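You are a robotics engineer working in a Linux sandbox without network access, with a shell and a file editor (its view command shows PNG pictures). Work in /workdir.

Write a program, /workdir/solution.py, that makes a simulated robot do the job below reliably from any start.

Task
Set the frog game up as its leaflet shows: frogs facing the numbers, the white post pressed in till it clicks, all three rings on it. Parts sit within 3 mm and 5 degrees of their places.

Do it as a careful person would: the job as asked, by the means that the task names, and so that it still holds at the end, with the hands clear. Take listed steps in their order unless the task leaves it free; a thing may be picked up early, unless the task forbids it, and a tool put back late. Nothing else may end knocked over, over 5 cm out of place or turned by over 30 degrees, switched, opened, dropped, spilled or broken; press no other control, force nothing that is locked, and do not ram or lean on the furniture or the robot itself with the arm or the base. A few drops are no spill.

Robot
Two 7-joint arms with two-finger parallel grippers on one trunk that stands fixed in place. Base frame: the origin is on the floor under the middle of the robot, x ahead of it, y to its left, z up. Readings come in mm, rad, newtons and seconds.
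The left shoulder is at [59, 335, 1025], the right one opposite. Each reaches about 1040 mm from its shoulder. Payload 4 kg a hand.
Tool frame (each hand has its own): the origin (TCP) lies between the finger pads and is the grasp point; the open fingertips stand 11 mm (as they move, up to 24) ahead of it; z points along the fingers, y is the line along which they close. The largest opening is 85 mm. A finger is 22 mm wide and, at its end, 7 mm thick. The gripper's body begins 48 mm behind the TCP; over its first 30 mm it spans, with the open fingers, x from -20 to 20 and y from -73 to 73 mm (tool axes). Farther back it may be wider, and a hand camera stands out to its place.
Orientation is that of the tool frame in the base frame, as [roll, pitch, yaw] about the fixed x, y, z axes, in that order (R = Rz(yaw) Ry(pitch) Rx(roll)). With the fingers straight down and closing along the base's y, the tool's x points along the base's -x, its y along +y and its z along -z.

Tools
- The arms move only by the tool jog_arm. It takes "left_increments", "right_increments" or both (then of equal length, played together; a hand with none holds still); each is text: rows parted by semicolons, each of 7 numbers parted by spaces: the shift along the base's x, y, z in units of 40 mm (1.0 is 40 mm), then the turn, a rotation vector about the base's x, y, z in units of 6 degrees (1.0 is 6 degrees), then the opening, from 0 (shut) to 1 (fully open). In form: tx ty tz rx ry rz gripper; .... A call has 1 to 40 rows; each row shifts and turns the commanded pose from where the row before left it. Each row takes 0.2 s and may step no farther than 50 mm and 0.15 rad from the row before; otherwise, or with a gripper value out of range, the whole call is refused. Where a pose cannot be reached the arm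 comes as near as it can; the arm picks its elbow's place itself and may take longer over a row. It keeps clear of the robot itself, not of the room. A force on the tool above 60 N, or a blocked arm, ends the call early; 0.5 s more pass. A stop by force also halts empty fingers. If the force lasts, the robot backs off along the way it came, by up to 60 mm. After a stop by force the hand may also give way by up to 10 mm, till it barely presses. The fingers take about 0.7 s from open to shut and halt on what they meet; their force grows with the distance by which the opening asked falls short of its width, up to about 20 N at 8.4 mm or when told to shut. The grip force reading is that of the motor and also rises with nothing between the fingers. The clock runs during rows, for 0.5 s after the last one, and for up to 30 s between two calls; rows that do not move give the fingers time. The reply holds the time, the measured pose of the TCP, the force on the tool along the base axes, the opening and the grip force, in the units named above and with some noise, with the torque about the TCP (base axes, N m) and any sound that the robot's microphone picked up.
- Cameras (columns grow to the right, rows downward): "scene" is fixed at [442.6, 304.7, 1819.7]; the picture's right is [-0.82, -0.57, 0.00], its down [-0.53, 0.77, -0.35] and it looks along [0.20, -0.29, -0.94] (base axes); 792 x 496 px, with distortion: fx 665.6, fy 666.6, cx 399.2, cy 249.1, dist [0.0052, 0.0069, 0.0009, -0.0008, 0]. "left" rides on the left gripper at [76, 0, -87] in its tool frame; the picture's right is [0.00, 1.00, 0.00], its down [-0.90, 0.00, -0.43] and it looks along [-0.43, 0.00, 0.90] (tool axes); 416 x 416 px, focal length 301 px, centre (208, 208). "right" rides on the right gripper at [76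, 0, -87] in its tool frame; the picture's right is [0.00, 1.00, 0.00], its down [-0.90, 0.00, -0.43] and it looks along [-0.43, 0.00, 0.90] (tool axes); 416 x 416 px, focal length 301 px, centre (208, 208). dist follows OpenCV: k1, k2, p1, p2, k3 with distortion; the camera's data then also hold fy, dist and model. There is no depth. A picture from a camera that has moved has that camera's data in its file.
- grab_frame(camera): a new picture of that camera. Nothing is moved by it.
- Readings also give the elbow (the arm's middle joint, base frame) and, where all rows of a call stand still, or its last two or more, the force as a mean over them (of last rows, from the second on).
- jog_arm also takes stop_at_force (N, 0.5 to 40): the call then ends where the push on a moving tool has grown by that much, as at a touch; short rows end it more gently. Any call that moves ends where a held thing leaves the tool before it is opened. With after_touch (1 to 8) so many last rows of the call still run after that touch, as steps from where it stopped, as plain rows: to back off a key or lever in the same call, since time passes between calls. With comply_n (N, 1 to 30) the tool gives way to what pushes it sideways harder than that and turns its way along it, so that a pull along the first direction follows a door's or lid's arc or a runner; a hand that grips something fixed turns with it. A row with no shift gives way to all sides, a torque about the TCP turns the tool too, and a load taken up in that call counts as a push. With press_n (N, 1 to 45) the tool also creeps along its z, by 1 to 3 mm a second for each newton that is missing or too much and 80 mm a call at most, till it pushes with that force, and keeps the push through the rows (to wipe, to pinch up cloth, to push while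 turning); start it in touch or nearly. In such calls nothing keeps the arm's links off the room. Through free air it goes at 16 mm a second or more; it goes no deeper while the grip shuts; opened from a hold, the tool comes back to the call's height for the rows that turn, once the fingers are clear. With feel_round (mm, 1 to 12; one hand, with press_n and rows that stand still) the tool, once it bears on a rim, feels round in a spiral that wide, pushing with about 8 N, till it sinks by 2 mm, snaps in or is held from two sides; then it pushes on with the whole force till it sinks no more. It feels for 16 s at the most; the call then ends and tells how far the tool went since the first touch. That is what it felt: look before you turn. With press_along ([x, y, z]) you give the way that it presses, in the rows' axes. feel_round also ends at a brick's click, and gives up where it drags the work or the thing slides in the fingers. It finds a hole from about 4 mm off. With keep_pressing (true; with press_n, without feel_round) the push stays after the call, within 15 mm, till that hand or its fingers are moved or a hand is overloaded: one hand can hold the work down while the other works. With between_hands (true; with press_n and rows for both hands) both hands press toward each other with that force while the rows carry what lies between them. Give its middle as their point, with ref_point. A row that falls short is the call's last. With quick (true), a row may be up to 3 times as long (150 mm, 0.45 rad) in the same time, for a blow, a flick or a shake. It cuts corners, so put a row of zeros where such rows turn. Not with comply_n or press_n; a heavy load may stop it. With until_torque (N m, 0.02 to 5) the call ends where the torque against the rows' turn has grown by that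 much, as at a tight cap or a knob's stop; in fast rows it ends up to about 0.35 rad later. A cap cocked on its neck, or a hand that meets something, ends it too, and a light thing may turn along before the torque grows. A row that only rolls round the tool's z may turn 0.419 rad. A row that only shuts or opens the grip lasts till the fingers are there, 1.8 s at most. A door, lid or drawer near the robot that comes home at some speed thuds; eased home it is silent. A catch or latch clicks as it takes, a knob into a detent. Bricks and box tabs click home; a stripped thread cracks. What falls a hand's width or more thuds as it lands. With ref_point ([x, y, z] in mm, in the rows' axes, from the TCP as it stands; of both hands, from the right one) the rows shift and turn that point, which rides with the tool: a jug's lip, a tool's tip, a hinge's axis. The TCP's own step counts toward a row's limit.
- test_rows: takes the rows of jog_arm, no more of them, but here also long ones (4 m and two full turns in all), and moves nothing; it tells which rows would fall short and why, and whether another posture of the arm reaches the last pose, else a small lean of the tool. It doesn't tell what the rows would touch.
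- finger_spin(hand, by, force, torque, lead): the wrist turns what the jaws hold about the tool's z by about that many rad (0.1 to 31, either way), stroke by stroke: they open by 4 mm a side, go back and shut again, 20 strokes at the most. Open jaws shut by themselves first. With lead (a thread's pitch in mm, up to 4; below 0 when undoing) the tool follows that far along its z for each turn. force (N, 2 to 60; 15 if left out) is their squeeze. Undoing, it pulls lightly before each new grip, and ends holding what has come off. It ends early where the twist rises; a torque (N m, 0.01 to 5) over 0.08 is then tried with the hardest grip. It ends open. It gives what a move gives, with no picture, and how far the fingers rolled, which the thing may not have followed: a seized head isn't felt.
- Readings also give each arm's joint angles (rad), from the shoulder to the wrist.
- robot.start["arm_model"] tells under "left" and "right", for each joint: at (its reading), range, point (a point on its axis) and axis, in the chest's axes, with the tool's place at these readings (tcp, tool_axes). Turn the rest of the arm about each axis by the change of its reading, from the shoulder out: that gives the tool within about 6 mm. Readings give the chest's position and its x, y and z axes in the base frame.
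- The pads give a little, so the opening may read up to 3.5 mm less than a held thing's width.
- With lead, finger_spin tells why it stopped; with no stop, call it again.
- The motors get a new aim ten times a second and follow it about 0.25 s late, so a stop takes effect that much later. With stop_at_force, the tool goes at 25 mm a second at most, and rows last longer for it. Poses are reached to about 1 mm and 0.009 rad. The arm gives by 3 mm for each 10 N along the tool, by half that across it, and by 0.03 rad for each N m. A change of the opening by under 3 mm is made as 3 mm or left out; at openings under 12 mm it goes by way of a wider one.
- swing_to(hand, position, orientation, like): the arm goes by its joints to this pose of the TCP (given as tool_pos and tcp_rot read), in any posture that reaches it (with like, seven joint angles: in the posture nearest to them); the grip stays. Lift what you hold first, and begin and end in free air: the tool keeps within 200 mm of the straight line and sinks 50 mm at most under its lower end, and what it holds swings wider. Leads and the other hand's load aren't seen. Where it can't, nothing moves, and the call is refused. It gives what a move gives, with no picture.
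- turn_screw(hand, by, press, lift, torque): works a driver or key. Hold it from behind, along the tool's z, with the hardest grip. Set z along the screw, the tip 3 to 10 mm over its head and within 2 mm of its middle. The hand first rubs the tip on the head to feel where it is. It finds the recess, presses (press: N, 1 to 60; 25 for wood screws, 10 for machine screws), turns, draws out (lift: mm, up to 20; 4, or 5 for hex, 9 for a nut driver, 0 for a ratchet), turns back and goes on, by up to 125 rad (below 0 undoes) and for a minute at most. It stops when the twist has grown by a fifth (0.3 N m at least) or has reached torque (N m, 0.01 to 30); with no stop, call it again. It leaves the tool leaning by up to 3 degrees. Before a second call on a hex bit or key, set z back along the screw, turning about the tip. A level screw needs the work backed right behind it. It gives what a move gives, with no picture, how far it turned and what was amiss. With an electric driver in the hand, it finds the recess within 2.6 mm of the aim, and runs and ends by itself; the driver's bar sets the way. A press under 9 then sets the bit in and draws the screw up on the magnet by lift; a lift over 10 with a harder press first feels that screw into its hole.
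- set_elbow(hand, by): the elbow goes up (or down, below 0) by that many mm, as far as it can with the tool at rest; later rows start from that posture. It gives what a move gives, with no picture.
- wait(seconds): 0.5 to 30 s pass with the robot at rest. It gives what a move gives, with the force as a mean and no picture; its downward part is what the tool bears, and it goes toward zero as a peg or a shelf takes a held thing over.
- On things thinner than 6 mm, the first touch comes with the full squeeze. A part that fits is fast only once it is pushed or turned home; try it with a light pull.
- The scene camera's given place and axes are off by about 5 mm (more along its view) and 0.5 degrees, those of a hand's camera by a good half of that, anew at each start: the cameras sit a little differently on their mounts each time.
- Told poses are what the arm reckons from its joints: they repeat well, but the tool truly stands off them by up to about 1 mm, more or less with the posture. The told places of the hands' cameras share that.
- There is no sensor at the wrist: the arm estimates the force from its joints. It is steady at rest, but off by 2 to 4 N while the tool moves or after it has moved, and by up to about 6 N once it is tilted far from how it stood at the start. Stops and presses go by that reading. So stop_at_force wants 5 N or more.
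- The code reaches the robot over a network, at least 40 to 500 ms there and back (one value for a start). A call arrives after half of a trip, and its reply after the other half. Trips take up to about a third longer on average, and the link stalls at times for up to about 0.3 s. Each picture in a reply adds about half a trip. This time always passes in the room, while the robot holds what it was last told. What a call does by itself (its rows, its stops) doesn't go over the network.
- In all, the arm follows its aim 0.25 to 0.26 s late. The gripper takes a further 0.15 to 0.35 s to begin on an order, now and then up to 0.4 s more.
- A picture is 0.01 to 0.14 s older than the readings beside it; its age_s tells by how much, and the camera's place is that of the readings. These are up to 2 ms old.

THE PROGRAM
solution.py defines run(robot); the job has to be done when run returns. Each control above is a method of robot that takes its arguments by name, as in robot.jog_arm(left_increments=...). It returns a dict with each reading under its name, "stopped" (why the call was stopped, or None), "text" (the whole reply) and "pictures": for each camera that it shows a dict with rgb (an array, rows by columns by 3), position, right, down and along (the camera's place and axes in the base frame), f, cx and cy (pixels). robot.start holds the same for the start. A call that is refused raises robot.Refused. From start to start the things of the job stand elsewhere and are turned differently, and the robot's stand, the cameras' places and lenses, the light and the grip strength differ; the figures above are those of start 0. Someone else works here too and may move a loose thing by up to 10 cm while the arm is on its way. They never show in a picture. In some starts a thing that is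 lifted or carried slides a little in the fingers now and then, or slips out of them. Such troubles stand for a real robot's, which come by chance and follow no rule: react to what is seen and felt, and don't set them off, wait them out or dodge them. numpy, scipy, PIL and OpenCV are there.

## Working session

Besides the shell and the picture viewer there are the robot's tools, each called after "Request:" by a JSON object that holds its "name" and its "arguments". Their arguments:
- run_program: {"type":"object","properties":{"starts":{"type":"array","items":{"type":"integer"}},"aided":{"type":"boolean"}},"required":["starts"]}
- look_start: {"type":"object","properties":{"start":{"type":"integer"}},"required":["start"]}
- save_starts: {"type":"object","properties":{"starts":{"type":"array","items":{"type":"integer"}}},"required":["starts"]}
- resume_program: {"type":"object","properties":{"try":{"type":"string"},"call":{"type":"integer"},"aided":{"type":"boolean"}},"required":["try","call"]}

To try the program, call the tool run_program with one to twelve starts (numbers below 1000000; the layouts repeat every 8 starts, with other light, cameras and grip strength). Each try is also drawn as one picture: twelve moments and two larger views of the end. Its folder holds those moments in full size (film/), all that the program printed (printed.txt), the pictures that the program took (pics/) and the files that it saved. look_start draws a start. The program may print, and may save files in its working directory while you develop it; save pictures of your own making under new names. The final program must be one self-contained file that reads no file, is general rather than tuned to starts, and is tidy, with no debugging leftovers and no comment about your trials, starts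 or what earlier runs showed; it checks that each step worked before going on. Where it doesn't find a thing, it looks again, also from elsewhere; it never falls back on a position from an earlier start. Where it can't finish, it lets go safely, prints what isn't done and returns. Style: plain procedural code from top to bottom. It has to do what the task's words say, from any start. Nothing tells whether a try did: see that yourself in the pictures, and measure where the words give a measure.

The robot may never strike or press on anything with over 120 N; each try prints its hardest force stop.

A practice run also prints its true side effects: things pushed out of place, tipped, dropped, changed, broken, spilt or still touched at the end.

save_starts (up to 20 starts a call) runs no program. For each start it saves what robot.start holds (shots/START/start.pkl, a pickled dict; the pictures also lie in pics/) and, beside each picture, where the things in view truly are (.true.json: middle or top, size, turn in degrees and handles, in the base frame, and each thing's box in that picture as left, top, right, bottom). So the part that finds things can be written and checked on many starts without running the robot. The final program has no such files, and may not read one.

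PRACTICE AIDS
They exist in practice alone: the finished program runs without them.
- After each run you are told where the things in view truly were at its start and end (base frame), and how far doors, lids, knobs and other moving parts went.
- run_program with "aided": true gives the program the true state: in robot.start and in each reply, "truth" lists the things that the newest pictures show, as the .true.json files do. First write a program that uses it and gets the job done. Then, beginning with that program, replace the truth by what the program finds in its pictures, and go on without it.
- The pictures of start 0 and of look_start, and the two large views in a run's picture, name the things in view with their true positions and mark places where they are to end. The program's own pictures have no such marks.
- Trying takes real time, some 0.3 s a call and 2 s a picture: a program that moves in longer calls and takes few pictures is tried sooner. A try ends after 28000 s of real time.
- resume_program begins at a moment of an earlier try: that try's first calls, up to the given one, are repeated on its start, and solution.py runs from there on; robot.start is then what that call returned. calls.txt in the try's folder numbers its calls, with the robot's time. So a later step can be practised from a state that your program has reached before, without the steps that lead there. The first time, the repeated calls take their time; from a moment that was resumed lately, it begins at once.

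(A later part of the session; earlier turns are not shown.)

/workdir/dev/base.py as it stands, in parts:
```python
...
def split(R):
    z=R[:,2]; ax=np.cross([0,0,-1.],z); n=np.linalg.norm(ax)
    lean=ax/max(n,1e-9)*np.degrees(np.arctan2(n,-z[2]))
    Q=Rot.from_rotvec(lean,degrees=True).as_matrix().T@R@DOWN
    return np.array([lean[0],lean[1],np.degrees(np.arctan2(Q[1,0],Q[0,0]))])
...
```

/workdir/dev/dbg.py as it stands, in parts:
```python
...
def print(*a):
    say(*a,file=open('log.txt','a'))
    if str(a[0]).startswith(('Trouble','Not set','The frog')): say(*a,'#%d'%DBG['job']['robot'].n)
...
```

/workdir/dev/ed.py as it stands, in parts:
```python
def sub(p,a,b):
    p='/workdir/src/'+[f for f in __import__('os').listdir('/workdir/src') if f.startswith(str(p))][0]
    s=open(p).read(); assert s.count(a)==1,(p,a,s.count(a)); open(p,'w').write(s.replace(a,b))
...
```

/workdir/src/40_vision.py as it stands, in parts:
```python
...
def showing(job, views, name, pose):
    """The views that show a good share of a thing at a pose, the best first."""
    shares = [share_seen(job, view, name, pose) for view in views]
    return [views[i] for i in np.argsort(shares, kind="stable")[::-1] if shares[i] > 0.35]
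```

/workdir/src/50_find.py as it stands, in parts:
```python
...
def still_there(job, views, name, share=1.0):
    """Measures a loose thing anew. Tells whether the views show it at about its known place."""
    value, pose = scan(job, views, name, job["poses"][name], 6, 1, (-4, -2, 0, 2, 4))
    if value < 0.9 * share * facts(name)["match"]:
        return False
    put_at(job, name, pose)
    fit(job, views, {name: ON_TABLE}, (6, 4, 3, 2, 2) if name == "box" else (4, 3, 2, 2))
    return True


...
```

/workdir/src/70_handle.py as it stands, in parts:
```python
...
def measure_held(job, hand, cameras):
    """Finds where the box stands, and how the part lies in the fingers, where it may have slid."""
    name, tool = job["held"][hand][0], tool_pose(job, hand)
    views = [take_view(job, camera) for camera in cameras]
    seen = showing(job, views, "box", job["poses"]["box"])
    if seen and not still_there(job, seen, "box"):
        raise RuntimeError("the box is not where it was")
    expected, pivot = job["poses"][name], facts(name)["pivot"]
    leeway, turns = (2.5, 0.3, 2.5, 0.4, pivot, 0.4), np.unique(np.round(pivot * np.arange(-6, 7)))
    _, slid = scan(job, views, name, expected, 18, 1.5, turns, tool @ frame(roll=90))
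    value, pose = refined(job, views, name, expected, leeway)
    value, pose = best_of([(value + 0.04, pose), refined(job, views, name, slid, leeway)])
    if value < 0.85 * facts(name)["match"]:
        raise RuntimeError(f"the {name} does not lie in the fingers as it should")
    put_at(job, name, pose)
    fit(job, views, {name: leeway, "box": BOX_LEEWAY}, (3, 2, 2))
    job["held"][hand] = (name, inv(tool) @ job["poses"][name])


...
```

```bash
cd /workdir; sed -n 296,340p src/40_vision.py; sed -n 1,60p src/50_find.py; cat dev/mk.py dev/dbg.py dev/ed.py dev/lib.py
```

```text
    The grid and the turns lie in the x-y plane of the frame `plane`, or else are level.
    """
    plane = frame(around[:3, 3]) if plane is None else plane
    offsets = np.arange(-round(span / step), round(span / step) + 1) * step
    shifts = np.array(list(product(offsets, offsets, [0]))) @ plane[:3, :3].T
    in_front = [blockers(job, view, name, around) for view in views]
    best = (-1, around)
    for turn in turns:
        pose = plane @ frame(yaw=turn) @ inv(plane) @ around
        sums, counts = zip(*(agreement(view, name, pose, solids, shifts, step)
                             for view, solids in zip(views, in_front)))
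        scores = sum(sums) / max(sum(counts), 30)
        if scores.max() > best[0]:
            best = (scores.max(), shifted(pose, shifts[scores.argmax()]))
    return best


def best_of(finds):
    return max(finds, key=lambda find: find[0])


def score(job, views, name):
    return scan(job, views, name, job["poses"][name], 0, 1, [0])[0]


def share_seen(job, view, name, pose):
    """How much of a thing at a pose the view shows, from 0 to 1."""
    points = apply(pose, part_skin(kind_of(name)))
    points = points[points[:, 2] >= np.median(points[:, 2]) - 1]
    points = points[::len(points) // 60 + 1]
    behind = hidden(view["camera"][:3, 3], points, blockers(job, view, name, pose), 0)
    return np.mean(in_picture(view, project(view, points), 5) & ~behind)


def showing(job, views, name, pose):
    """The views that show a good share of a thing at a pose, the best first."""
    shares = [share_seen(job, view, name, pose) for view in views]
    return [views[i] for i in np.argsort(shares, kind="stable")[::-1] if shares[i] > 0.35]


# ---------------------------------------------------------------- finding things

WORK_AREA = ((470, -560), (FAR_LIMIT - 8, 490))
FROM_AFAR = 0.8  # the share of a near picture's score that a far one has to reach
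ROUGHLY = (30, 8)  # how near a hand has to come to the place that it is to look from
SWEEPS = [(0, 25), (45, 40), (-30, 12)]  # azimuth and tilt of the looks over the table
BOX_VIEWS = [(0, 45, 280), (80, 45, 260), (0, 5, 230)]  # the like, and the distance, for the box


def ground(job, name, spot):
    """How high over the table the box or the holder is at a spot, if one of them is there."""
    for under in {"box", "holder"} & set(job["poses"]) - {name}:
        corners = facts(under)["solids"][0][0]
        if np.all(abs(apply(inv(job["poses"][under]), spot)[:2]) < corners.max(0)[:2]):
            return np.ptp(corners[:, 2])
    return 0


def upright(job, name, pose):
    """The pose, set level on what lies under it, or into the holder."""
    height = ground(job, name, pose[:3, 3])
    if "sunk" in facts(name) and (height == HOLDER_HEIGHT or "holder" not in job["poses"]):
        height = HOLDER_HEIGHT - facts(name)["sunk"]
    return frame((*pose[:2, 3], job["table"] + height + facts(name)["rest"]), heading(pose))


def laid(job, name, pose):
    """The pose, raised or lowered till the part touches what lies under it."""
    corners = apply(pose, corners_of(name))
    return raised(pose, job["table"] + ground(job, name, corners.mean(0)) - corners[:, 2].min())


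@lru_cache(None)
def stances(distance):
    """Tool poses from which the camera has the origin a little above its picture's middle."""
    angles = product(range(0, 360, 15), range(5, 80, 10), range(0, 360, 20))
    return np.array([frame(yaw=azimuth, pitch=tilt) @ frame((0, 0, distance), spin, roll=172)
                     for azimuth, tilt, spin in angles]) @ inv(LENS)


def viewpoint(job, hand, points, toward, distance, seen_through=()):
    """A free pose from which the camera sees the points from about the given direction."""
    middle = points.mean(0)
    poses = shifted(np.vstack([stances(distance), stances(distance + 80)]), middle)
    eyes = (poses @ LENS)[:, :3, 3]
    costs = 2 * strain(job, hand, poses) + (angle_between(eyes - middle, toward) / 15) ** 2
    costs += (norm(eyes - middle, axis=1) - distance) / 15
    costs += angle_between(poses[:, :3, 0], tool_pose(job, hand)[:3, 0]) / 90
    heights = widened(relief(job, solids_of(job, job["poses"])), 10)
    in_front = solids_of(job, [name for name in job["poses"] if name not in seen_through])
    busy = OTHER[hand] in job["held"]
    if busy:
        width = int(job["now"][f"{OTHER[hand]}_gripper_width"])
        in_front += placed(tool_pose(job, OTHER[hand]), hand_solids(width))
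    best = (np.inf, None)
    for i in np.argsort(costs):
        if costs[i] >= best[0]:
            break
        if clear(job, heights, poses[i], hand_skin(WIDE_OPEN), 15) and (
                not busy or arm_gap(job, hand, poses[i]) > 40):
"""mk.py MAIN [RUN N]: builds the dev solution"""
import sys,glob,pickle,base64,zlib
s=''.join(open(f).read() for f in sorted(glob.glob('/workdir/src/*.py')))+open('/workdir/dev/dbg.py').read()
if len(sys.argv)>2:
    n=int(sys.argv[3]); j=pickle.load(open(glob.glob(f'/workdir/runs/{sys.argv[2]}*/v{n:03d}.pkl')[0],'rb'))[2]
    s+=f'STATE={base64.b64encode(zlib.compress(pickle.dumps(j)))!r}\nSTATE_N={n}\n'
if sys.argv[1]!='-': s+=open(f'/workdir/dev/{sys.argv[1]}.py').read()
open('/workdir/solution.py','w').write(s); compile(s,'s','exec')
import pickle,time
TR={'frog game box':'box','red back board':'red board','blue side board':'blue board','brass bridge':'bridge','big brass frog':'big frog','small brass frog':'small frog','paddle spinner':'spinner','throwing ring':'ring','white ring post':'post'}
def truth_poses(things):
    P={};n={}
    for t in things:
        k=TR.get(t['name'])
        if not k: continue
        n[k]=n.get(k,0)+1; name=names_of(k)[n[k]-1]
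        z={'box':t['foot_top_z'][0]+64,'spinner':t['centre'][2]}.get(k,t['foot_top_z'][0])
        T=frame((*t['centre'][:2],z),t['yaw']+90)
        if 'frog' in k: T=T@frame((2.0 if 'big' in k else 1.3,0,0))
        if k=='box': T=T@frame((1,0,0))
        P[name]=T
    if 'red board' in P: P['holder']=P['red board']@frame((-52,0,-5))
    return P
def show(T): return '(%.1f %.1f %.1f | %.1f %.1f %.1f)'%(*T[:3,3],*Rotation.from_matrix(T[:3,:3]).as_euler('ZYX',degrees=True))
def f6(v): return '['+' '.join('%.2f'%x for x in v)+']'
DBG={}
say=print
def print(*a):
    say(*a,file=open('log.txt','a'))
    if str(a[0]).startswith(('Trouble','Not set','The frog')): say(*a,'#%d'%DBG['job']['robot'].n)
def slim(job): return pickle.loads(pickle.dumps({k:({a:b for a,b in v.items() if a not in('pictures','truth','text')} if k=='now' else v) for k,v in job.items() if k!='robot'}))
class Spy:
    def __init__(s,robot): s.r=robot; s.n=0; s.truth={}; s.k=0; s.tag=''
    def __getattr__(s,n):
        f=getattr(s.r,n)
        if not callable(f) or n=='Refused': return f
        def g(**kw):
            s.n+=1; r=f(**kw); job=DBG.get('job')
            if n=='grab_frame':
                for t in r.get('truth') or []: s.truth[(t['name'],*t['centre'])]=t
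                pickle.dump((kw['camera'],r['pictures'][kw['camera']],slim(job),r.get('truth')),open('v%03d.pkl'%s.n,'wb'))
            elif n!='jog_arm' or 'press_n' in kw or r['stopped'] or 'sound' in r['text'] or 'heard' in r['text']:
                h=kw.get('hand') or ('left' if 'left_increments' in kw else 'right')
                extra=[l for l in r['text'].split('\n') if not l.startswith(('left','right','chest','t:'))]
                print('    #%d'%s.n,n[:5],[(k[:5],v) for k,v in kw.items() if k in('press_n','feel_round','stop_at_force','comply_n','hand')],r.get(h+'_ft_force'),r.get(h+'_gripper_width'),' | '.join(extra).replace('; the commanded pose is now the measured one','').replace('tool went since the first touch','went')[:170])
            return r
        return g
def wrap(name,after):
    f=globals()[name]
    def g(*a,**k):
        before=slim(a[0]) if isinstance(a[0],dict) else None
        r=f(*a,**k); after(before,r,*a,**k); return r
    globals()[name]=g
def _fit(b,r,job,views,leeway,*a):
    if DBG.get('q'): return
    out=[]
    for n in leeway:
        if n in SIDE: out.append(n+f6(difference(np.eye(4),job['lenses'][n])))
        else:
            P=pivot_of(job,n); out.append('%s %.2f %s'%(n,score(job,views,n),f6(difference(b['poses'][n],job['poses'][n]))))
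    print('  #%d fit'%job['robot'].n,'; '.join(out))
def _follow(b,r,job,hand,poses,**k):
    if hand in job['held'] and 'way' in job:
        n=job['held'][hand][0]; d=difference(job['poses']['box']@job['way']['end'],job['poses'][n])
        if k and 'press_n' not in k or 'press_n' in k: print('    #%d off seat'%job['robot'].n,f6(d),job['now'][hand+'_ft_force'])
def _travel(b,r,job,hand,goal,*a):
    q=np.degrees(job['now'][hand+'_joint angles']); p=posture(job,hand,goal); e=norm(p[3]-job['now'][hand+'_elbow'])
    if e>200 or abs(q[4]+q[6]-p[2])>40: print('  #%d odd posture'%job['robot'].n,hand,q.round(),np.round(p[:3]),round(e))
def _way(b,r,job,*a): print('==',r['name'],r['hand'],'cost %.1f w%d lean %.0f>%.0f'%(r['cost'],r['width'],180-tilt_of(job['poses'][r['name']]@r['grip']),180-tilt_of(r['end']@r['grip'])),'' if r['seats'] else 'STOPOVER '+show(r['end']),'t',job['now']['t'],'call',job['robot'].n)
def _watch(b,r,job,hand,seat):
    if len(r)<2: print('  NO WATCHER')
def _survey(b,r,job): print('survey #%d'%job['robot'].n,'; '.join('%s %.0f %.0f %.0f %.0f'%(n,*P[:3,3],heading(P)) for n,P in job['poses'].items() if n not in job['seated']),'MISSING',[m for k in KINDS if k!='holder' for m in missing(job,k)])
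def _sits(b,r,job,views,name,least):
    if not r: print('  NOT SITTING',name,'%.2f'%score(job,views,name),'#%d'%job['robot'].n)
def _ident(b,r,job,views,name,spot): print('  #%d identify'%job['robot'].n,name,spot.round(),'->',*((show(job['poses'][name]),'tilt %.0f score %.2f'%(tilt_of(job['poses'][name]),score(job,views,name)),'SEATED'*(name in job['seated'])) if name in job['poses'] else ('no %.2f'%DBG.get('best',0),))); DBG['best']=0
def _forget(b,r,job,name): print('  #%d forget'%job['robot'].n,name,show(job['last seen'][name]))
def _ref(b,r,job,views,name,pose,leeway,*a):
    DBG['best']=max(DBG.get('best',0),r[0]) if leeway in (FALLEN,ON_TABLE) else 0
    if name in held_names(job): print('  #%d held'%job['robot'].n,name,'%.2f'%r[0],f6(difference(job['poses'][name],r[1])))
def quiet(name):
    f=globals()[name]
    def g(*a,**k):
        DBG['q']=DBG.get('q',0)+1
        try: return f(*a,**k)
        finally: DBG['q']-=1
    globals()[name]=g
wrap('fit',_fit); wrap('follow',_follow); wrap('travel',_travel); wrap('next_way',_way); wrap('watch',_watch); wrap('survey',_survey); quiet('find_standing'); quiet('seek'); quiet('review'); quiet('refined'); wrap('identify',_ident); wrap('forget',_forget); wrap('sits',_sits); wrap('refined',_ref)
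def begin(robot,f=begin):
    if 'STATE' in globals():
        import base64,zlib
        job=f(robot); job.update(pickle.loads(zlib.decompress(base64.b64decode(STATE)))); job['now']=robot.start; job['robot']=Spy(robot); job['robot'].n=STATE_N
    else: job=f(robot); job['robot']=Spy(robot)
    DBG['job']=job
    return job
def sub(p,a,b):
    p='/workdir/src/'+[f for f in __import__('os').listdir('/workdir/src') if f.startswith(str(p))][0]
    s=open(p).read(); assert s.count(a)==1,(p,a,s.count(a)); open(p,'w').write(s.replace(a,b))
def redef(p,name,new):
    """replaces the def `name` by the text"""
    import re
    p='/workdir/src/'+[f for f in __import__('os').listdir('/workdir/src') if f.startswith(str(p))][0]
    s=open(p).read(); i=s.index('def %s('%name); m=re.compile(r'\n\n\n(?=\S)|\n*\Z').search(s,i)
    open(p,'w').write((s[:i]+new.strip('\n')+s[m.start():]) if new else s[:i]+s[m.end():])
import os
os.environ["OMP_NUM_THREADS"]=os.environ["OPENBLAS_NUM_THREADS"]="1"
import glob,json,pickle,time,sys,os
exec(''.join(open(f).read() for f in sorted(glob.glob('/workdir/src/*.py'))))
TR={'frog game box':'box','red back board':'red board','blue side board':'blue board','brass bridge':'bridge','big brass frog':'big frog','small brass frog':'small frog','paddle spinner':'spinner','throwing ring':'ring','white ring post':'post'}
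def truth_poses(things):
    P={};n={}
    for t in things:
        k=TR.get(t['name'])
        if not k: continue
        n[k]=n.get(k,0)+1; name=names_of(k)[n[k]-1]
        z={'box':t['foot_top_z'][0]+64,'spinner':t['centre'][2]}.get(k,t['foot_top_z'][0])
        T=frame((*t['centre'][:2],z),t['yaw']+90)
        if 'frog' in k: T=T@frame((2.0 if 'big' in k else 1.3,0,0))
        if k=='box': T=T@frame((1,0,0))
        P[name]=T
    if 'red board' in P: P['holder']=P['red board']@frame((-52,0,-5))
    return P
def layout(s):
    th={}
    for f in sorted(glob.glob(f'/workdir/shots/{s}/pics/*.true.json')):
        for t in json.load(open(f))['things']: th[(t['name'],*t['centre'])]=t
    return truth_poses(th.values())
def fake(s):
    st=pickle.load(open(f'/workdir/shots/{s}/start.pkl','rb'))
    return dict(now=st,shoulder={h:np.array([59,335*SIDE[h],1025.]) for h in SIDE},table=740,poses=layout(s),seated={},held={},opening={'left':85,'right':85},lenses={h:np.eye(4) for h in SIDE},gains={},calibrated=True,**{'last seen':{}})
def hd(T): return np.degrees(np.arctan2(T[1,0],T[0,0]))
def show(T): return '(%.1f %.1f %.1f | %.1f %.1f %.1f)'%(*T[:3,3],*Rotation.from_matrix(T[:3,:3]).as_euler('ZYX',degrees=True))
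class Stub:
    def __init__(s): s.next=None
    def grab_frame(s,camera): return {'pictures':{camera:s.next}}
def blank():
    return dict(robot=Stub(),shoulder={h:np.array([59,335*SIDE[h],1025.]) for h in SIDE},table=740,poses={},seated={},held={},opening={'left':85,'right':85},lenses={h:np.eye(4) for h in SIDE},gains={},calibrated=True,**{'last seen':{}})
def as_view(job,h,pic,now):
    job['robot'].next=pic; job['now']=now; v=take_view(job,h); v['raw']=pic['rgb']; return v
def load9(s):
    job=blank(); D=pickle.load(open(f'/workdir/runs/009_start{s}/views.pkl','rb'))
    th={}
    for d in D:
        T=d[3]; T=T['things'] if isinstance(T,dict) else T
        for t in T: th[(t['name'],*t['centre'])]=t
    return job,[as_view(job,*d[:3]) for d in D],truth_poses(th.values())
def classes(v):
    out=np.zeros(v['rgb'].shape,np.float32)
    for c,col in dict(green=(0,150,0),red=(255,0,0),blue=(0,80,255),white=(255,255,255),brass=(255,200,0)).items(): out+=colour_map(v,c)[...,None]*col
    return np.clip(out,0,255).astype(np.uint8)
def save(ims,cols,out='/workdir/v/a.png'):
    ims=list(ims)
    while len(ims)%cols: ims.append(ims[0]*0)
    cv2.imwrite(out,np.vstack([np.hstack(ims[i:i+cols]) for i in range(0,len(ims),cols)])[...,::-1])
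def overlay(job,v,names,sc=1):
    im=cv2.resize(v['raw'],None,fx=sc,fy=sc,interpolation=cv2.INTER_CUBIC)
    for n in names:
        pts,px,nr=outline(v,n,job['poses'][n],blockers(job,v,n,job['poses'][n]))
        if len(px)<1: continue
        off,ok=find_edges(v,n,px,nr,2)
        for a,o in zip((px+.5)*sc-.5,ok): im[int(round(a[1])),int(round(a[0]))]=(0,255,255) if o else (255,0,255)
    return im
def old_view(job,f,h=None):
    d=pickle.load(open(f,'rb')); return as_view(job,h or d['hand'],d,d['reading'])
def f6(v): return '['+' '.join('%.2f'%x for x in v)+']'
def ld(run,n,job=None):
    h,pic,j,truth=pickle.load(open(glob.glob(f'/workdir/runs/{run}*/v{n:03d}.pkl')[0],'rb'))
    j['robot']=Stub(); v=as_view(j,h,pic,j['now']); return j,v
def nums(run): return [int(f[-7:-4]) for f in sorted(glob.glob(f'/workdir/runs/{run}*/v[0-9]*.pkl'))]
def label(im,t): return cv2.putText(im.copy(),str(t),(5,18),0,.6,(255,0,255),2)
```

```bash
cd /workdir; cat dev/m1.py dev/m2.py dev/e23.py dev/p10.py; python dev/mk.py -; ls dev
```

```text
"""m1.py SRC RUN...: replays the measures of held parts"""
import sys
src=open('dev/lib.py').read().replace('/workdir/src/',f'/workdir/{sys.argv[1]}/'); exec(src)
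class Seq:
    def grab_frame(s,camera):
        h,pic,j=s.q.pop(0); assert h==camera; return {'pictures':{h:pic}}
for run in sorted(sum((glob.glob(f'runs/{r}*') for r in sys.argv[2:]),[])):
    run=run.split('/')[1]; N=nums(run); R={n:pickle.load(open(f'runs/{run}/v{n:03d}.pkl','rb'))[:3] for n in N}
    job=ld(run,N[12])[0]
    if 'centre_lens' in globals():
        views=[ld(run,n)[1] for n in N[:12]]
        for h in SIDE: centre_lens(job,h,[v for v in views if v['hand']==h])
    L=job['lenses']; out=[]; prev=None; i=0
    while i<len(N):
        n=N[i]; h,pic,j=R[n]; i+=1
        if h not in j['held'] or not j['way']['seats']:
            if not j['held']: prev=None
            continue
        q=[R[n]]
        if n+1 in R: q.append(R[n+1]); i+=1
        j=dict(j,lenses=dict(L),robot=Seq()); j['robot'].q=q; name=j['held'][h][0]
        if prev: j['held'][h]=prev['held'][h]; put_at(j,'box',prev['poses']['box']); put_at(j,name,tool_pose(j,h)@j['held'][h][1])
        else: out.append([name[:3]+name[-1]+h[0]+str(n)])
        was=inv(j['poses']['box']@j['way']['end'])@j['poses'][name]
        try: measure_held(j,h,[x[0] for x in q])
        except RuntimeError as e: out[-1].append(str(e)); continue
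        now=inv(j['poses']['box']@j['way']['end'])@j['poses'][name]
        if prev: out[-1].append('d%.1f'%norm(now[:3,3]-was[:3,3]))
        if now[2,3]<5: out[-1].append('SEAT %.1f %.1f'%(norm(now[:2,3]),now[2,3]))
        prev=j
    print(run,' | '.join(' '.join(o) for o in out)); sys.stdout.flush()
exec(open('dev/lib.py').read())
run=sys.argv[1]; n=int(sys.argv[2]); N=nums(run); job=ld(run,N[12])[0]; views=[ld(run,k)[1] for k in N[:12]]
for h in SIDE: centre_lens(job,h,[v for v in views if v['hand']==h])
L=job['lenses']
j,v1=ld(run,n); _,v2=ld(run,n+1); views=[v1,v2]; j['lenses']=L; hand=v1['hand']; name=j['held'][hand][0]
for v in views: v['camera']=v['told']@L[v['hand']]
def st(t): print(t,'box',show(j['poses']['box']),'part',f6(difference(tool_pose(j,hand),j['poses'][name]@j['way']['grip'])),'cam',f6(difference(v2['told']@L[v2['hand']],v2['camera'])),['%.2f %.2f'%(score(j,[v],'box'),score(j,[v],name)) for v in views])
st('start'); print([share_seen(j,v,'box',j['poses']['box']) for v in views])
f0=fit
def fit(job,vs,*a):
    if job is j: st('  before fit %d'%len(vs))
    f0(job,vs,*a)
    if job is j: st('  after fit')
r0=refined
def refined(*a):
    r=r0(*a); print('  refined %.2f'%r[0],f6(difference(tool_pose(j,hand),r[1]@j['way']['grip']))); return r
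it=iter(views); take_view=lambda job,c:next(it)
measure_held(j,hand,[v['hand'] for v in views])
save([overlay(j,v,['box',name],2) for v in views],2)
exec(open('dev/crop.py').read())
N=nums('028_start56'); print(N[-32:])
i=N.index(167); job=ld('028_start56',N[i+1])[0]; views=[ld('028_start56',k)[1] for k in N[i-2:i+1]]
name='small frog 2'; P=job['poses'][name]; print(show(P))
save([overlay(job,v,[name],1) for v in views]+[crop(v,name,P,size=416) for v in views],3)
for rest in [P,*ON_ITS_SIDE,*righting_rests(name)]:
    pl=free_places(job,name,rest); c=[least_cost(job,name,P,p) for p in pl]; o=np.argsort(c)[:20]
    print(show(rest),len(pl),np.isfinite(c).sum(),[round(true_cost(job,name,P,pl[k]),1) for k in o[:6]])
print(true_cost(job,name,P,P))
for cost,hand,grip,width,end in grip_options(job,name,P,P)[:60]:
    pick=P@grip; around=widened(relief(job,solids_of(job,set(standing(job))-{name})),2)
    print(round(cost,1),hand,width,pick[:3,2].round(2),pick[:3,1].round(2),round(headroom(around,pick,hand_skin(width+7)),1),overhang(job,pick,hand_skin(width+7)))
exec(open('dev/lib.py').read())
def rnd(seed):
    R=np.random.default_rng(seed); job=fake(seed%8); P=job['poses']; U=R.uniform
    old=dict(P); H=old['holder']
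    while True:
        P.clear(); P['box']=frame((U(715,785),U(-40,10),804),U(-25,25))
        h=frame((U(660,760),U(-345,-260),740),U(-35,30)); P['holder']=h
        for n in ('red board','blue board 1','blue board 2','post'): P[n]=h@inv(H)@old[n]
        hs=widened(relief(job,solids_of(job,['box'])),20)
        if clear(job,hs,h,skin(KINDS['holder']['solids'],6),-1) and overhang(job,P['box'],corners_of('box'))<25: break
    for n in old:
        if n in P: continue
        hs=widened(relief(job,solids_of(job,P)),25)
        for _ in range(500):
            xy=(U(690,835),U(130,400)) if 'frog' in n else (U(520,690),U(-440,-130)) if 'bridge' in n else (U(520,720),U(40,390))
            T=frame((*xy,740+facts(n)['rest']),U(-40,40))
            if clear(job,hs,T,part_skin(kind_of(n)),-1): break
        P[n]=T
    return job
if __name__=='__main__':
  for s in range(int(sys.argv[1]),int(sys.argv[2]),2):
    job=rnd(s); t=time.time(); b=job['poses']['box']; h=job['poses']['holder']
    put_at(job,'box',best_box_place(job)); out=[]
    try:
      for kind,seat in STEPS:
        if kind=='red board' and true_cost(job,kind,job['poses'][kind],job['poses'][kind])==np.inf:
            w=holder_way(job,job['poses']['box']@seat); M=w['end']@inv(job['poses'][w['name']]); d=difference(job['poses']['holder'],M@job['poses']['holder']); out.append('HOLDER %.0f %.0f c%.1f'%(norm(d[:2]),d[5],w['cost']))
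            for r in ['holder']+in_holder(job): job['poses'][r]=M@job['poses'][r]
        for _ in range(3):
            w=next_way(job,kind,seat)
            if w['seats']: break
            put_at(job,w['name'],upright(job,w['name'],w['end'])); out.append('stop')
        if w['cost']>4.5: out.append('%s %.1f'%(kind[:5],w['cost']))
        job['seated'][w['name']]=seat; put_at(job,'box',job['poses']['box'])
    except RuntimeError as e: out.append('FAIL '+str(e))
    c=job['poses']['box']
    print(s,'box %.0f %.0f %.0f > %.0f %.0f %.0f holder %.0f %.0f %.0f'%(*b[:2,3],heading(b),*c[:2,3],heading(c),*h[:2,3],heading(h)),' | '.join(out),round(time.time()-t)); sys.stdout.flush()
b1.py
b2.py
b3.py
b4.py
b5.py
base.py
boxfit.pkl
boxfit.py
boxfit2.pkl
col.py
crop.py
dbg.py
e1.py
e10.py
e11.py
e2.py
e20.py
e21.py
e22.py
e23.py
e24.py
e25.py
e26.py
e27.py
e28.py
e29.py
e3.py
e4.py
e5.py
e6.py
e7.py
e8.py
e9.py
ed.py
edit25.py
edit26.py
f1.py
f2.py
f3.py
f4.py
f5.py
far.py
frog.npy
h1.py
head.py
k1.py
k2.py
k3.py
k4.py
lay.py
lg.sh
lib.py
m1.py
m2.py
mess.py
mk.py
odd.py
ov.py
p1.py
p10.py
p11.py
p12.py
p2.py
p3.py
p4.py
p5.py
p6.py
p7.py
p8.py
p9.py
rect.py
s1.py
s2.py
s3.py
sc.py
shapefit.py
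sheet.py
t.py
t2.py
t3.py
t4.py
t5.py
t6.py
```

```bash
cd /workdir; python - <<'E'
exec(open('dev/ed.py').read())
sub(70,'''    seen = showing(job, views, "box", job["poses"]["box"])
    if seen and not still_there(job, seen, "box"):
''','''    if showing(job, views, "box", job["poses"]["box"]) and not still_there(job, views, "box"):
''')
sub(50,'(6, 4, 3, 2, 2) if name == "box"','(9, 7, 5, 3, 2, 2) if name == "box"')
E
(time python dev/m1.py src 028_start57 028_start53 > v/m1a.txt) 2>&1 | grep real & (python dev/m1.py src 028_start54 023_start41 > v/m1b.txt); wait; cat v/m1a.txt v/m1b.txt
```

```text
real	1m1.957s
028_start53 sma2l56 d0.4 d0.8 SEAT 0.5 1.1 | sma1l82 d0.5 d0.9 SEAT 0.5 0.5 | biggl108 d0.4 d0.2 SEAT 0.3 0.4 | spirl134 d0.9 d0.7 SEAT 1.5 0.0 | bri1r161 d0.5 d0.2 SEAT 0.6 0.9 | bri2r188 d0.5 d0.3 SEAT 0.4 0.6 | reddl215 d0.4 d1.6 SEAT 0.2 0.1 | blu2r242 d0.4 d1.8 SEAT 0.4 -0.1 | blu1r270 d0.1 d0.7 SEAT 0.3 -0.3 | postr298 d0.7 | rin2l328 d0.6 | rin3l352 d4.2 | rin1l376 d0.6
028_start57 sma2l59 d0.4 d0.2 SEAT 0.1 1.0 | sma1l85 d2.0 d1.5 SEAT 0.8 1.1 | biggl112 d0.3 d0.3 SEAT 0.5 0.3 | spirl138 d0.3 d0.3 SEAT 0.9 0.2 | bri2r165 d0.7 d0.5 SEAT 0.4 0.6 | bri1r194 d0.4 d3.2 SEAT 1.2 0.8 d5.4 d0.2 d0.3 SEAT 0.3 0.8 | reddl269 d0.5 d0.5 SEAT 1.0 1.2 | blu1r296 d0.7 d1.9 SEAT 2.6 1.8 | blu2r322 d1.3 d1.1 SEAT 0.7 0.5 | postr348 d0.4 | rin3l378 d0.9 | rin2l402 d0.3 | rin1l426 d0.2
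023_start41 sma2l57 d0.3 d0.2 SEAT 0.3 1.2 | sma1l83 d2.0 d1.2 SEAT 0.2 0.7 | biggl111 d0.2 d0.3 SEAT 0.3 0.2 | spirl138 d0.4 d0.3 SEAT 1.2 0.3 | bri2r165 d0.3 d0.5 SEAT 0.5 0.7 | bri1r192 d0.5 d1.0 SEAT 0.8 0.7 | reddl219 d0.4 d0.7 SEAT 0.4 0.2 | blu2r246 d0.6 d1.8 SEAT 0.6 -0.3 | blu1r274 d0.2 d1.7 SEAT 0.8 0.5 | postr302 d1.0 | rin3l332 d0.1 | rin2l356 d0.4 | rin1l380 d2.0
028_start54 sma1l57 d1.4 d0.4 SEAT 0.9 0.5 | sma2l85 d2.7 d1.6 SEAT 0.3 0.9 | biggl111 d0.6 d0.6 SEAT 0.5 0.2 | spirl139 d0.2 d0.4 SEAT 0.9 0.1 | bri1r166 d0.5 d0.7 SEAT 0.1 0.7 | bri2r192 d0.2 d0.4 SEAT 0.4 0.7 | reddr218 d0.5 d1.1 SEAT 0.4 0.2 | blu1r248 d1.1 d1.5 SEAT 0.2 -0.1 | blu2r276 d0.3 d0.5 SEAT 0.3 0.6 | postr302 d0.5 | rin3l332 d0.4 | rin1l356 d0.4 | rin2l380 d0.2
```

```bash
cd /workdir; (python dev/m1.py bak/src_028 028_start57 028_start53 > v/m1c.txt) & (python dev/m1.py bak/src_028 028_start54 023_start41 > v/m1d.txt); wait; cat v/m1c.txt v/m1d.txt; python dev/m2.py 028_start57 296; grep -n "" runs/028_start57/log.txt | sed -n 1,3p
```

```text
028_start53 sma2l56 d0.4 d0.4 SEAT 0.6 1.0 | sma1l82 d0.3 d0.9 SEAT 0.4 0.3 | biggl108 d0.4 d0.2 SEAT 0.3 0.4 | spirl134 d0.9 d0.7 SEAT 1.5 -0.0 | bri1r161 d0.7 d0.2 SEAT 0.4 0.9 | bri2r188 d0.5 d0.3 SEAT 0.5 0.6 | reddl215 d0.4 d1.4 SEAT 0.3 0.1 | blu2r242 d0.3 d1.7 SEAT 0.4 -0.1 | blu1r270 d1.2 d1.2 SEAT 0.3 -0.2 | postr298 d0.6 | rin2l328 d0.5 | rin3l352 d0.4 | rin1l376 d0.5
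028_start57 sma2l59 d0.5 d0.4 SEAT 0.1 1.2 | sma1l85 d2.0 d1.6 SEAT 0.9 1.2 | biggl112 d0.3 d2.9 SEAT 2.4 0.4 | spirl138 d0.3 d0.3 SEAT 0.8 0.2 | bri2r165 d2.2 d0.5 SEAT 1.5 -0.9 | bri1r194 d0.8 d2.2 SEAT 3.7 3.0 the bridge 1 does not lie in the fingers as it should d7.8 d1.8 SEAT 3.0 2.4 | reddl269 d0.5 d0.3 SEAT 0.7 1.4 | blu1r296 d1.1 d0.8 SEAT 0.6 0.1 | blu2r322 d0.9 d1.1 SEAT 0.4 0.3 | postr348 d1.2 | rin3l378 d1.7 | rin2l402 d0.7 | rin1l426 d0.5
023_start41 sma2l57 d0.7 d0.2 SEAT 0.3 1.1 | sma1l83 d2.0 d1.4 SEAT 0.3 0.8 | biggl111 d0.2 d0.3 SEAT 0.3 0.2 | spirl138 d0.4 d0.3 SEAT 1.1 0.3 | bri2r165 d0.3 d0.6 SEAT 0.4 0.7 | bri1r192 d0.5 d1.0 SEAT 0.8 0.7 | reddl219 d0.4 d0.6 SEAT 0.4 0.3 | blu2r246 d0.6 d1.7 SEAT 0.6 -0.2 | blu1r274 d0.3 d1.6 SEAT 1.0 -0.8 | postr302 d0.6 | rin3l332 d0.3 | rin2l356 d0.4 | rin1l380 d1.9
028_start54 sma1l57 d1.4 d0.4 SEAT 1.0 0.6 | sma2l85 d0.7 d1.1 SEAT 0.3 0.9 | biggl111 d0.5 d0.5 SEAT 0.6 0.2 | spirl139 d0.2 d0.4 SEAT 0.9 0.1 | bri1r166 d0.5 d0.7 SEAT 0.2 0.7 | bri2r192 d0.1 d0.4 SEAT 0.3 0.6 | reddr218 d0.5 d1.2 SEAT 0.4 0.1 | blu1r248 d1.4 d1.5 SEAT 0.2 -0.2 | blu2r276 d0.3 d0.5 SEAT 0.4 0.6 | postr302 d0.4 | rin3l332 d0.7 | rin1l356 d0.6 | rin2l380 d0.2
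start box (677.7 -30.9 804.6 | 10.7 0.0 0.0) part [0.01 0.00 0.65 -0.00 0.20 0.00] cam [0.00 -0.00 -0.00 0.00 0.00 -0.00] ['0.23 0.45', '0.56 0.59']
[np.float64(0.13333333333333333), np.float64(0.31666666666666665)]
  refined 0.64 [0.97 -1.13 0.69 -0.12 0.52 0.12]
  refined 0.75 [0.85 -0.81 1.42 -1.49 0.10 0.01]
  before fit 2 box (677.7 -30.9 804.6 | 10.7 0.0 0.0) part [0.85 -0.81 1.42 -1.49 0.10 0.01] cam [0.00 -0.00 -0.00 0.00 0.00 -0.00] ['0.09 0.82', '0.56 0.64']
  after fit box (676.2 -31.7 802.7 | 10.6 -0.2 0.1) part [0.85 -0.76 1.28 -1.92 0.18 0.02] cam [-0.97 -0.00 -1.66 0.02 -0.04 -0.00] ['0.16 0.82', '0.69 0.69']
1:    #3 swing [('hand', 'left')] [-2.3, 1.6, -0.9] 85.2 
2:  #22 odd posture left [-35.  93. -95.  74.  47.  51.  33.] [585.  64.  36.] 312
3:    #25 swing [('hand', 'left')] [-0.7, -0.6, -1.9] 85.2 
```

```bash
cd /workdir; python dev/m2.py 028_start53 352; cp v/a.png v/b.png; python - <<'E'
import re
print(open('/workdir/runs/028_start53/log.txt').read()[-2200:])
E
```

```text
start box (701.8 -34.3 804.4 | 11.7 0.0 0.0) part [-0.69 0.00 0.40 0.00 0.00 -0.00] cam [-0.00 -0.00 0.00 -0.00 0.00 -0.00] ['0.94 0.79', '0.76 0.00']
[np.float64(0.23333333333333334), np.float64(0.5)]
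  before fit 2 box (700.8 -34.3 804.4 | 11.7 0.0 0.0) part [-0.69 0.00 0.40 0.00 0.00 -0.00] cam [-0.00 -0.00 0.00 -0.00 0.00 -0.00] ['0.86 0.79', '0.79 0.00']
  after fit box (702.2 -33.9 804.6 | 11.7 -0.0 0.0) part [-0.69 0.00 0.40 0.00 0.00 -0.00] cam [0.55 -0.29 0.31 0.01 0.11 0.04] ['0.95 0.79', '0.79 0.00']
  refined 0.79 [0.50 -0.31 -1.06 0.19 -0.29 0.07]
  refined 0.79 [1.67 -0.29 -0.58 0.16 -3.16 0.06]
  before fit 2 box (702.2 -33.9 804.6 | 11.7 -0.0 0.0) part [0.50 -0.31 -1.06 0.19 -0.29 0.07] cam [0.55 -0.29 0.31 0.01 0.11 0.04] ['0.95 0.81', '0.79 0.13']
  after fit box (702.4 -34.0 805.0 | 11.7 -0.0 0.0) part [0.72 -0.35 -1.14 0.19 -0.59 0.09] cam [0.50 -0.50 0.37 0.03 0.13 0.07] ['0.95 0.81', '0.79 0.13']
[0.64 0.56 0.01 0.01 0.01 0.15]
  #333 held ring 2 0.81 [0.03 -0.03 -0.42 0.09 0.19 0.01]
  #333 held ring 2 0.85 [-0.14 0.03 -0.63 1.58 2.82 0.00]
  #333 fit ring 2 0.85 [-0.03 0.01 -0.06 0.12 0.25 0.01]; box 0.82 [1.59 -0.77 -0.05 -0.00 -0.01 -0.19]
    #336 off seat [0.29 -0.58 2.96 0.02 -0.23 -0.13] [-0.3, -1.3, -2.5]
    #337 jog_a [('press', 12)] [-3.1, 0.7, 11.6] 28.3 
    #337 off seat [2.50 -2.07 -0.01 -0.39 -0.92 -0.25] [-3.1, 0.7, 11.6]
== ring 3 left cost 0.3 w28 lean 20>20  t 941.2 call 342
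  #344 fit ring 3 0.74 [0.27 0.09 -0.05 0.00 0.00 -0.94]
  #353 fit box 0.79 [0.11 -0.68 0.13 0.02 0.01 0.19]
  #353 held ring 3 0.74 [0.18 -0.68 2.17 0.05 0.34 -0.01]
  #353 held ring 3 0.76 [0.08 -0.59 2.10 2.13 2.43 -0.03]
  #353 fit ring 3 0.78 [-0.06 0.00 -0.11 0.18 0.23 -0.00]; box 0.83 [1.47 -1.00 0.49 0.00 -0.02 -0.18]
  #357 fit box 0.77 [0.46 0.60 0.00 0.01 0.01 0.19]
  #357 held ring 3 0.67 [0.22 0.03 0.50 0.24 0.10 -0.01]
  #357 held ring 3 0.71 [-0.10 0.30 -0.14 2.83 2.75 0.00]
  #357 fit ring 3 0.69 [0.12 -0.09 0.48 0.00 -0.02 -0.02]; box 0.82 [1.54 -0.91 -0.05 -0.02 -0.01 -0.20]
    #360 off seat [0.77 -0.43 3.89 0.02 -0.13 -0.14] [-0.6, -2.3, -1.7]
    #361 jog_a [('press', 12)] [-3.1, 1.6, 11.4] 28.9 
    #361 off seat [2.25 -1.82 1.41 -0.19 -0.41 -0.12] [-3.1, 1.6, 11.4]
== ring 1 left cost 0.4 w28 lean 30>30  t 1005.0 call 366
  #368 fit ring 1 0.84 [0.28 0.03 -0.14 -0.00 0.00 1.48]
  #377 fit box 0.76 [-0.04 -2.50 0.20 0.03 0.01 0.12]
  #377 held ring 1 0.73 [0.31 -0.80 0.44 -0.44 -0.21 -0.06]
  #377 held ring 1 0.68 [0.46 -0.73 0.19 1.59 -2.32 -0.05]
  #377 fit ring 1 0.71 [0.09 -0.16 -0.27 -0.13 -0.07 -0.01]; box 0.80 [0.86 -0.83 0.17 -0.01 0.00 -0.02]
  #381 fit box 0.72 [-0.30 -1.12 0.12 0.02 0.01 0.03]
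  #381 held ring 1 0.70 [0.12 0.63 0.85 0.04 0.21 0.03]
  #381 held ring 1 0.69 [0.07 0.49 0.83 -0.66 0.86 0.04]
  #381 fit ring 1 0.71 [-0.17 -0.12 -0.51 -0.07 0.10 -0.01]; box 0.77 [0.98 -0.70 -0.25 -0.01 -0.01 -0.03]
    #384 off seat [0.25 -0.20 2.97 -0.12 -0.02 0.02] [-0.1, -2.6, -1.1]
    #385 jog_a [('press', 12)] [-2.7, 0.2, 11.4] 28.9 
    #385 off seat [1.68 -0.18 -0.10 -0.02 -0.47 0.11] [-2.7, 0.2, 11.4]
The frog game is set up.
```

View /workdir/v/b.png

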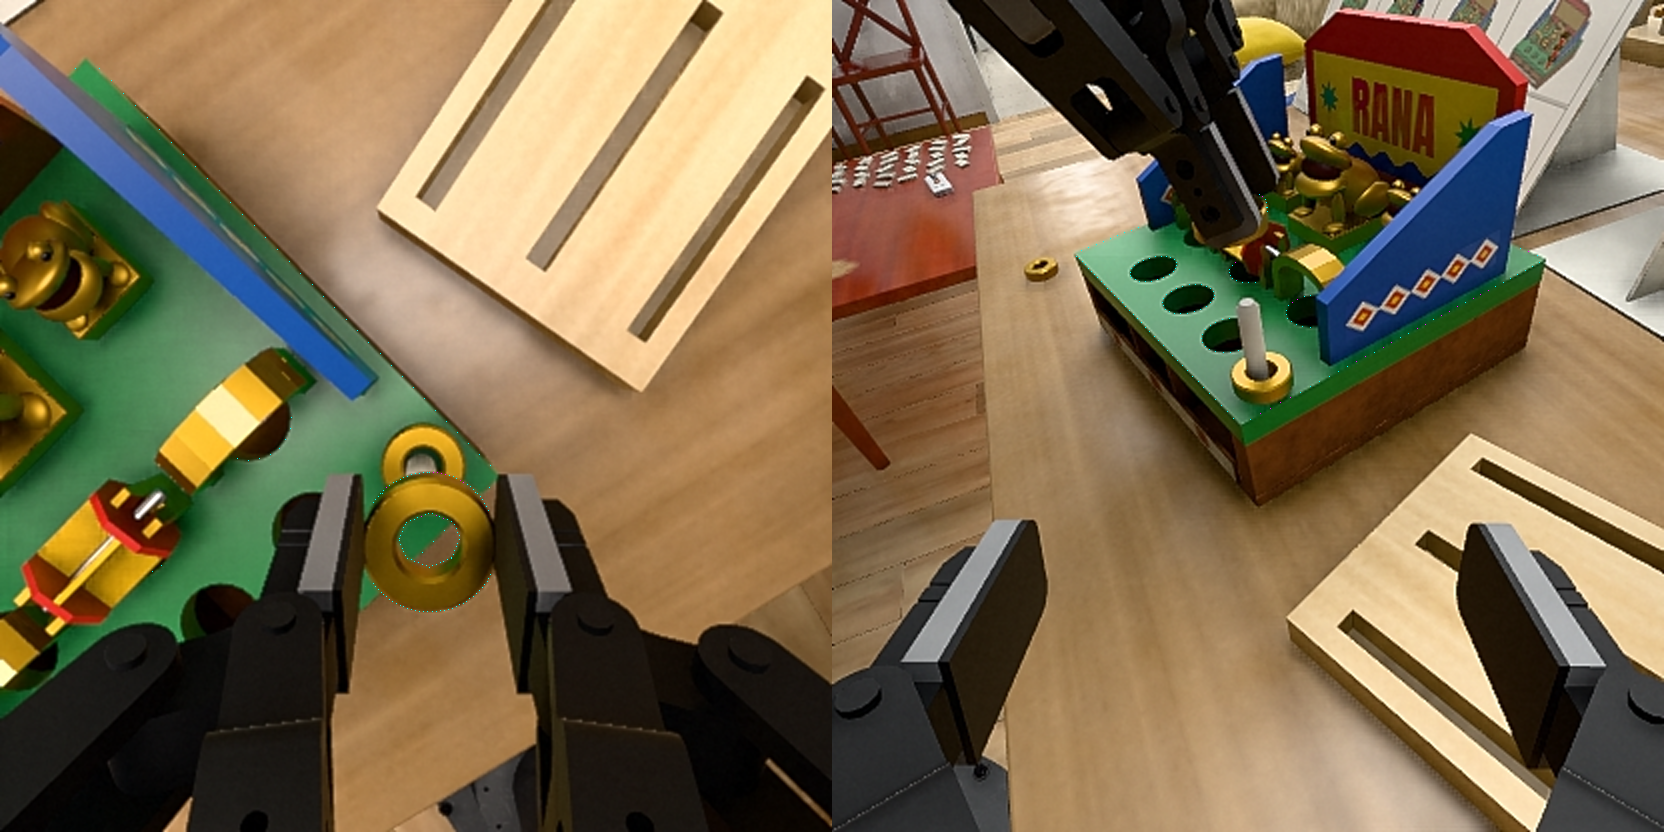

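```bash
cd /workdir; python dev/m2.py 028_start53 356
```

```text
start box (701.7 -34.6 805.0 | 11.7 -0.0 0.0) part [0.80 0.28 -1.26 -0.23 -0.56 -0.07] cam [0.00 -0.00 -0.00 0.00 -0.00 0.00] ['0.89 0.63', '0.75 0.01']
[np.float64(0.21666666666666667), np.float64(0.38333333333333336)]
  before fit 2 box (700.7 -34.6 805.0 | 11.7 -0.0 0.0) part [0.80 0.28 -1.26 -0.23 -0.56 -0.07] cam [0.00 -0.00 -0.00 0.00 -0.00 0.00] ['0.81 0.63', '0.77 0.01']
  after fit box (702.1 -33.8 805.0 | 11.7 -0.0 0.0) part [0.80 0.28 -1.26 -0.23 -0.56 -0.07] cam [0.50 -0.44 0.24 0.04 0.10 0.04] ['0.95 0.63', '0.76 0.08']
  refined 0.70 [1.14 -0.42 -1.52 0.26 -0.83 0.09]
  refined 0.67 [-1.42 -0.07 3.51 0.04 -4.64 0.04]
  before fit 2 box (702.1 -33.8 805.0 | 11.7 -0.0 0.0) part [1.14 -0.42 -1.52 0.26 -0.83 0.09] cam [0.50 -0.44 0.24 0.04 0.10 0.04] ['0.96 0.75', '0.76 0.08']
  after fit box (702.2 -33.8 805.1 | 11.7 0.0 0.1) part [1.22 -0.50 -1.51 0.30 -1.06 0.13] cam [0.43 -0.54 0.35 0.05 0.12 0.07] ['0.96 0.75', '0.77 0.09']
```

```bash
cd /workdir; python - <<'E'
import glob,re,numpy as np
rows=[]
for f in sorted(glob.glob('runs/02[1-9]_*/log.txt')):
    L=[l for l in open(f) if ' held ' in l]
    for a,b in zip(L[::2],L[1::2]):
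        pa,pb=[re.match(r'\s*#(\d+) held (.*) (-?\d\.\d\d) \[(.*)\]',x) for x in (a,b)]
        if not pa or not pb or pa[1]!=pb[1]: continue
        va,vb=[np.array(p[4].split(),float) for p in (pa,pb)]
        d=np.linalg.norm((va-vb)[:3]); g=float(pb[3])-float(pa[3])
        if d>2.5 and g>0.0: rows.append((round(g,2),f.split('/')[1],pa[1],pa[2],pa[3],pb[3],round(d,1),round(np.linalg.norm((va-vb)[3:]),1)))
for r in sorted(rows): print(*r)
E
```

```text
0.01 021_start38 203 bridge 2 0.67 0.68 3.2 10.6
0.01 023_start40 85 small frog 2 0.70 0.71 3.0 4.8
0.01 024_start4 86 small frog 1 0.67 0.68 2.8 5.4
0.01 024_start6 172 bridge 2 0.49 0.50 3.4 5.1
0.01 028_start53 87 small frog 1 0.64 0.65 2.6 4.7
0.03 027_start6 496 post 0.61 0.64 20.2 3.0
0.03 028_start59 88 small frog 1 0.62 0.65 2.9 5.6
0.04 022_start19 166 small frog 1 0.73 0.77 2.7 3.8
0.05 023_start40 89 small frog 2 0.69 0.74 3.1 4.8
0.06 022_start19 170 small frog 1 0.75 0.81 2.7 3.8
0.06 022_start23 420 bridge 2 0.48 0.54 3.4 2.1
0.08 021_start30 312 red board 0.76 0.84 5.1 2.0
0.08 021_start36 285 bridge 1 0.65 0.73 13.9 10.3
0.09 021_start31 176 bridge 2 0.57 0.66 4.1 1.1
0.1 022_start19 513 post 0.64 0.74 3.2 4.1
0.12 021_start36 362 bridge 1 0.54 0.66 2.8 2.0
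0.12 021_start36 422 bridge 1 0.52 0.64 2.5 3.0
0.12 023_start43 94 small frog 1 0.73 0.85 8.8 7.8
0.13 021_start28 200 bridge 2 0.55 0.68 3.3 0.5
0.13 021_start30 213 bridge 1 0.56 0.69 5.2 0.6
0.13 021_start36 341 bridge 1 0.51 0.64 3.2 9.9
0.14 021_start35 177 bridge 1 0.56 0.70 5.7 4.7
0.14 021_start36 335 bridge 1 0.53 0.67 9.7 0.9
0.14 022_start23 466 red board 0.69 0.83 5.7 2.0
0.15 021_start28 179 bridge 2 0.53 0.68 7.3 6.7
0.15 021_start28 206 bridge 2 0.51 0.66 3.3 0.5
0.2 023_start43 109 small frog 1 0.64 0.84 3.8 5.0
0.24 021_start36 368 bridge 1 0.52 0.76 5.2 1.0
0.44 023_start49 331 blue board 2 0.29 0.73 25.2 1.3
0.7 023_start44 59 small frog 2 0.12 0.82 15.6 4.9
```

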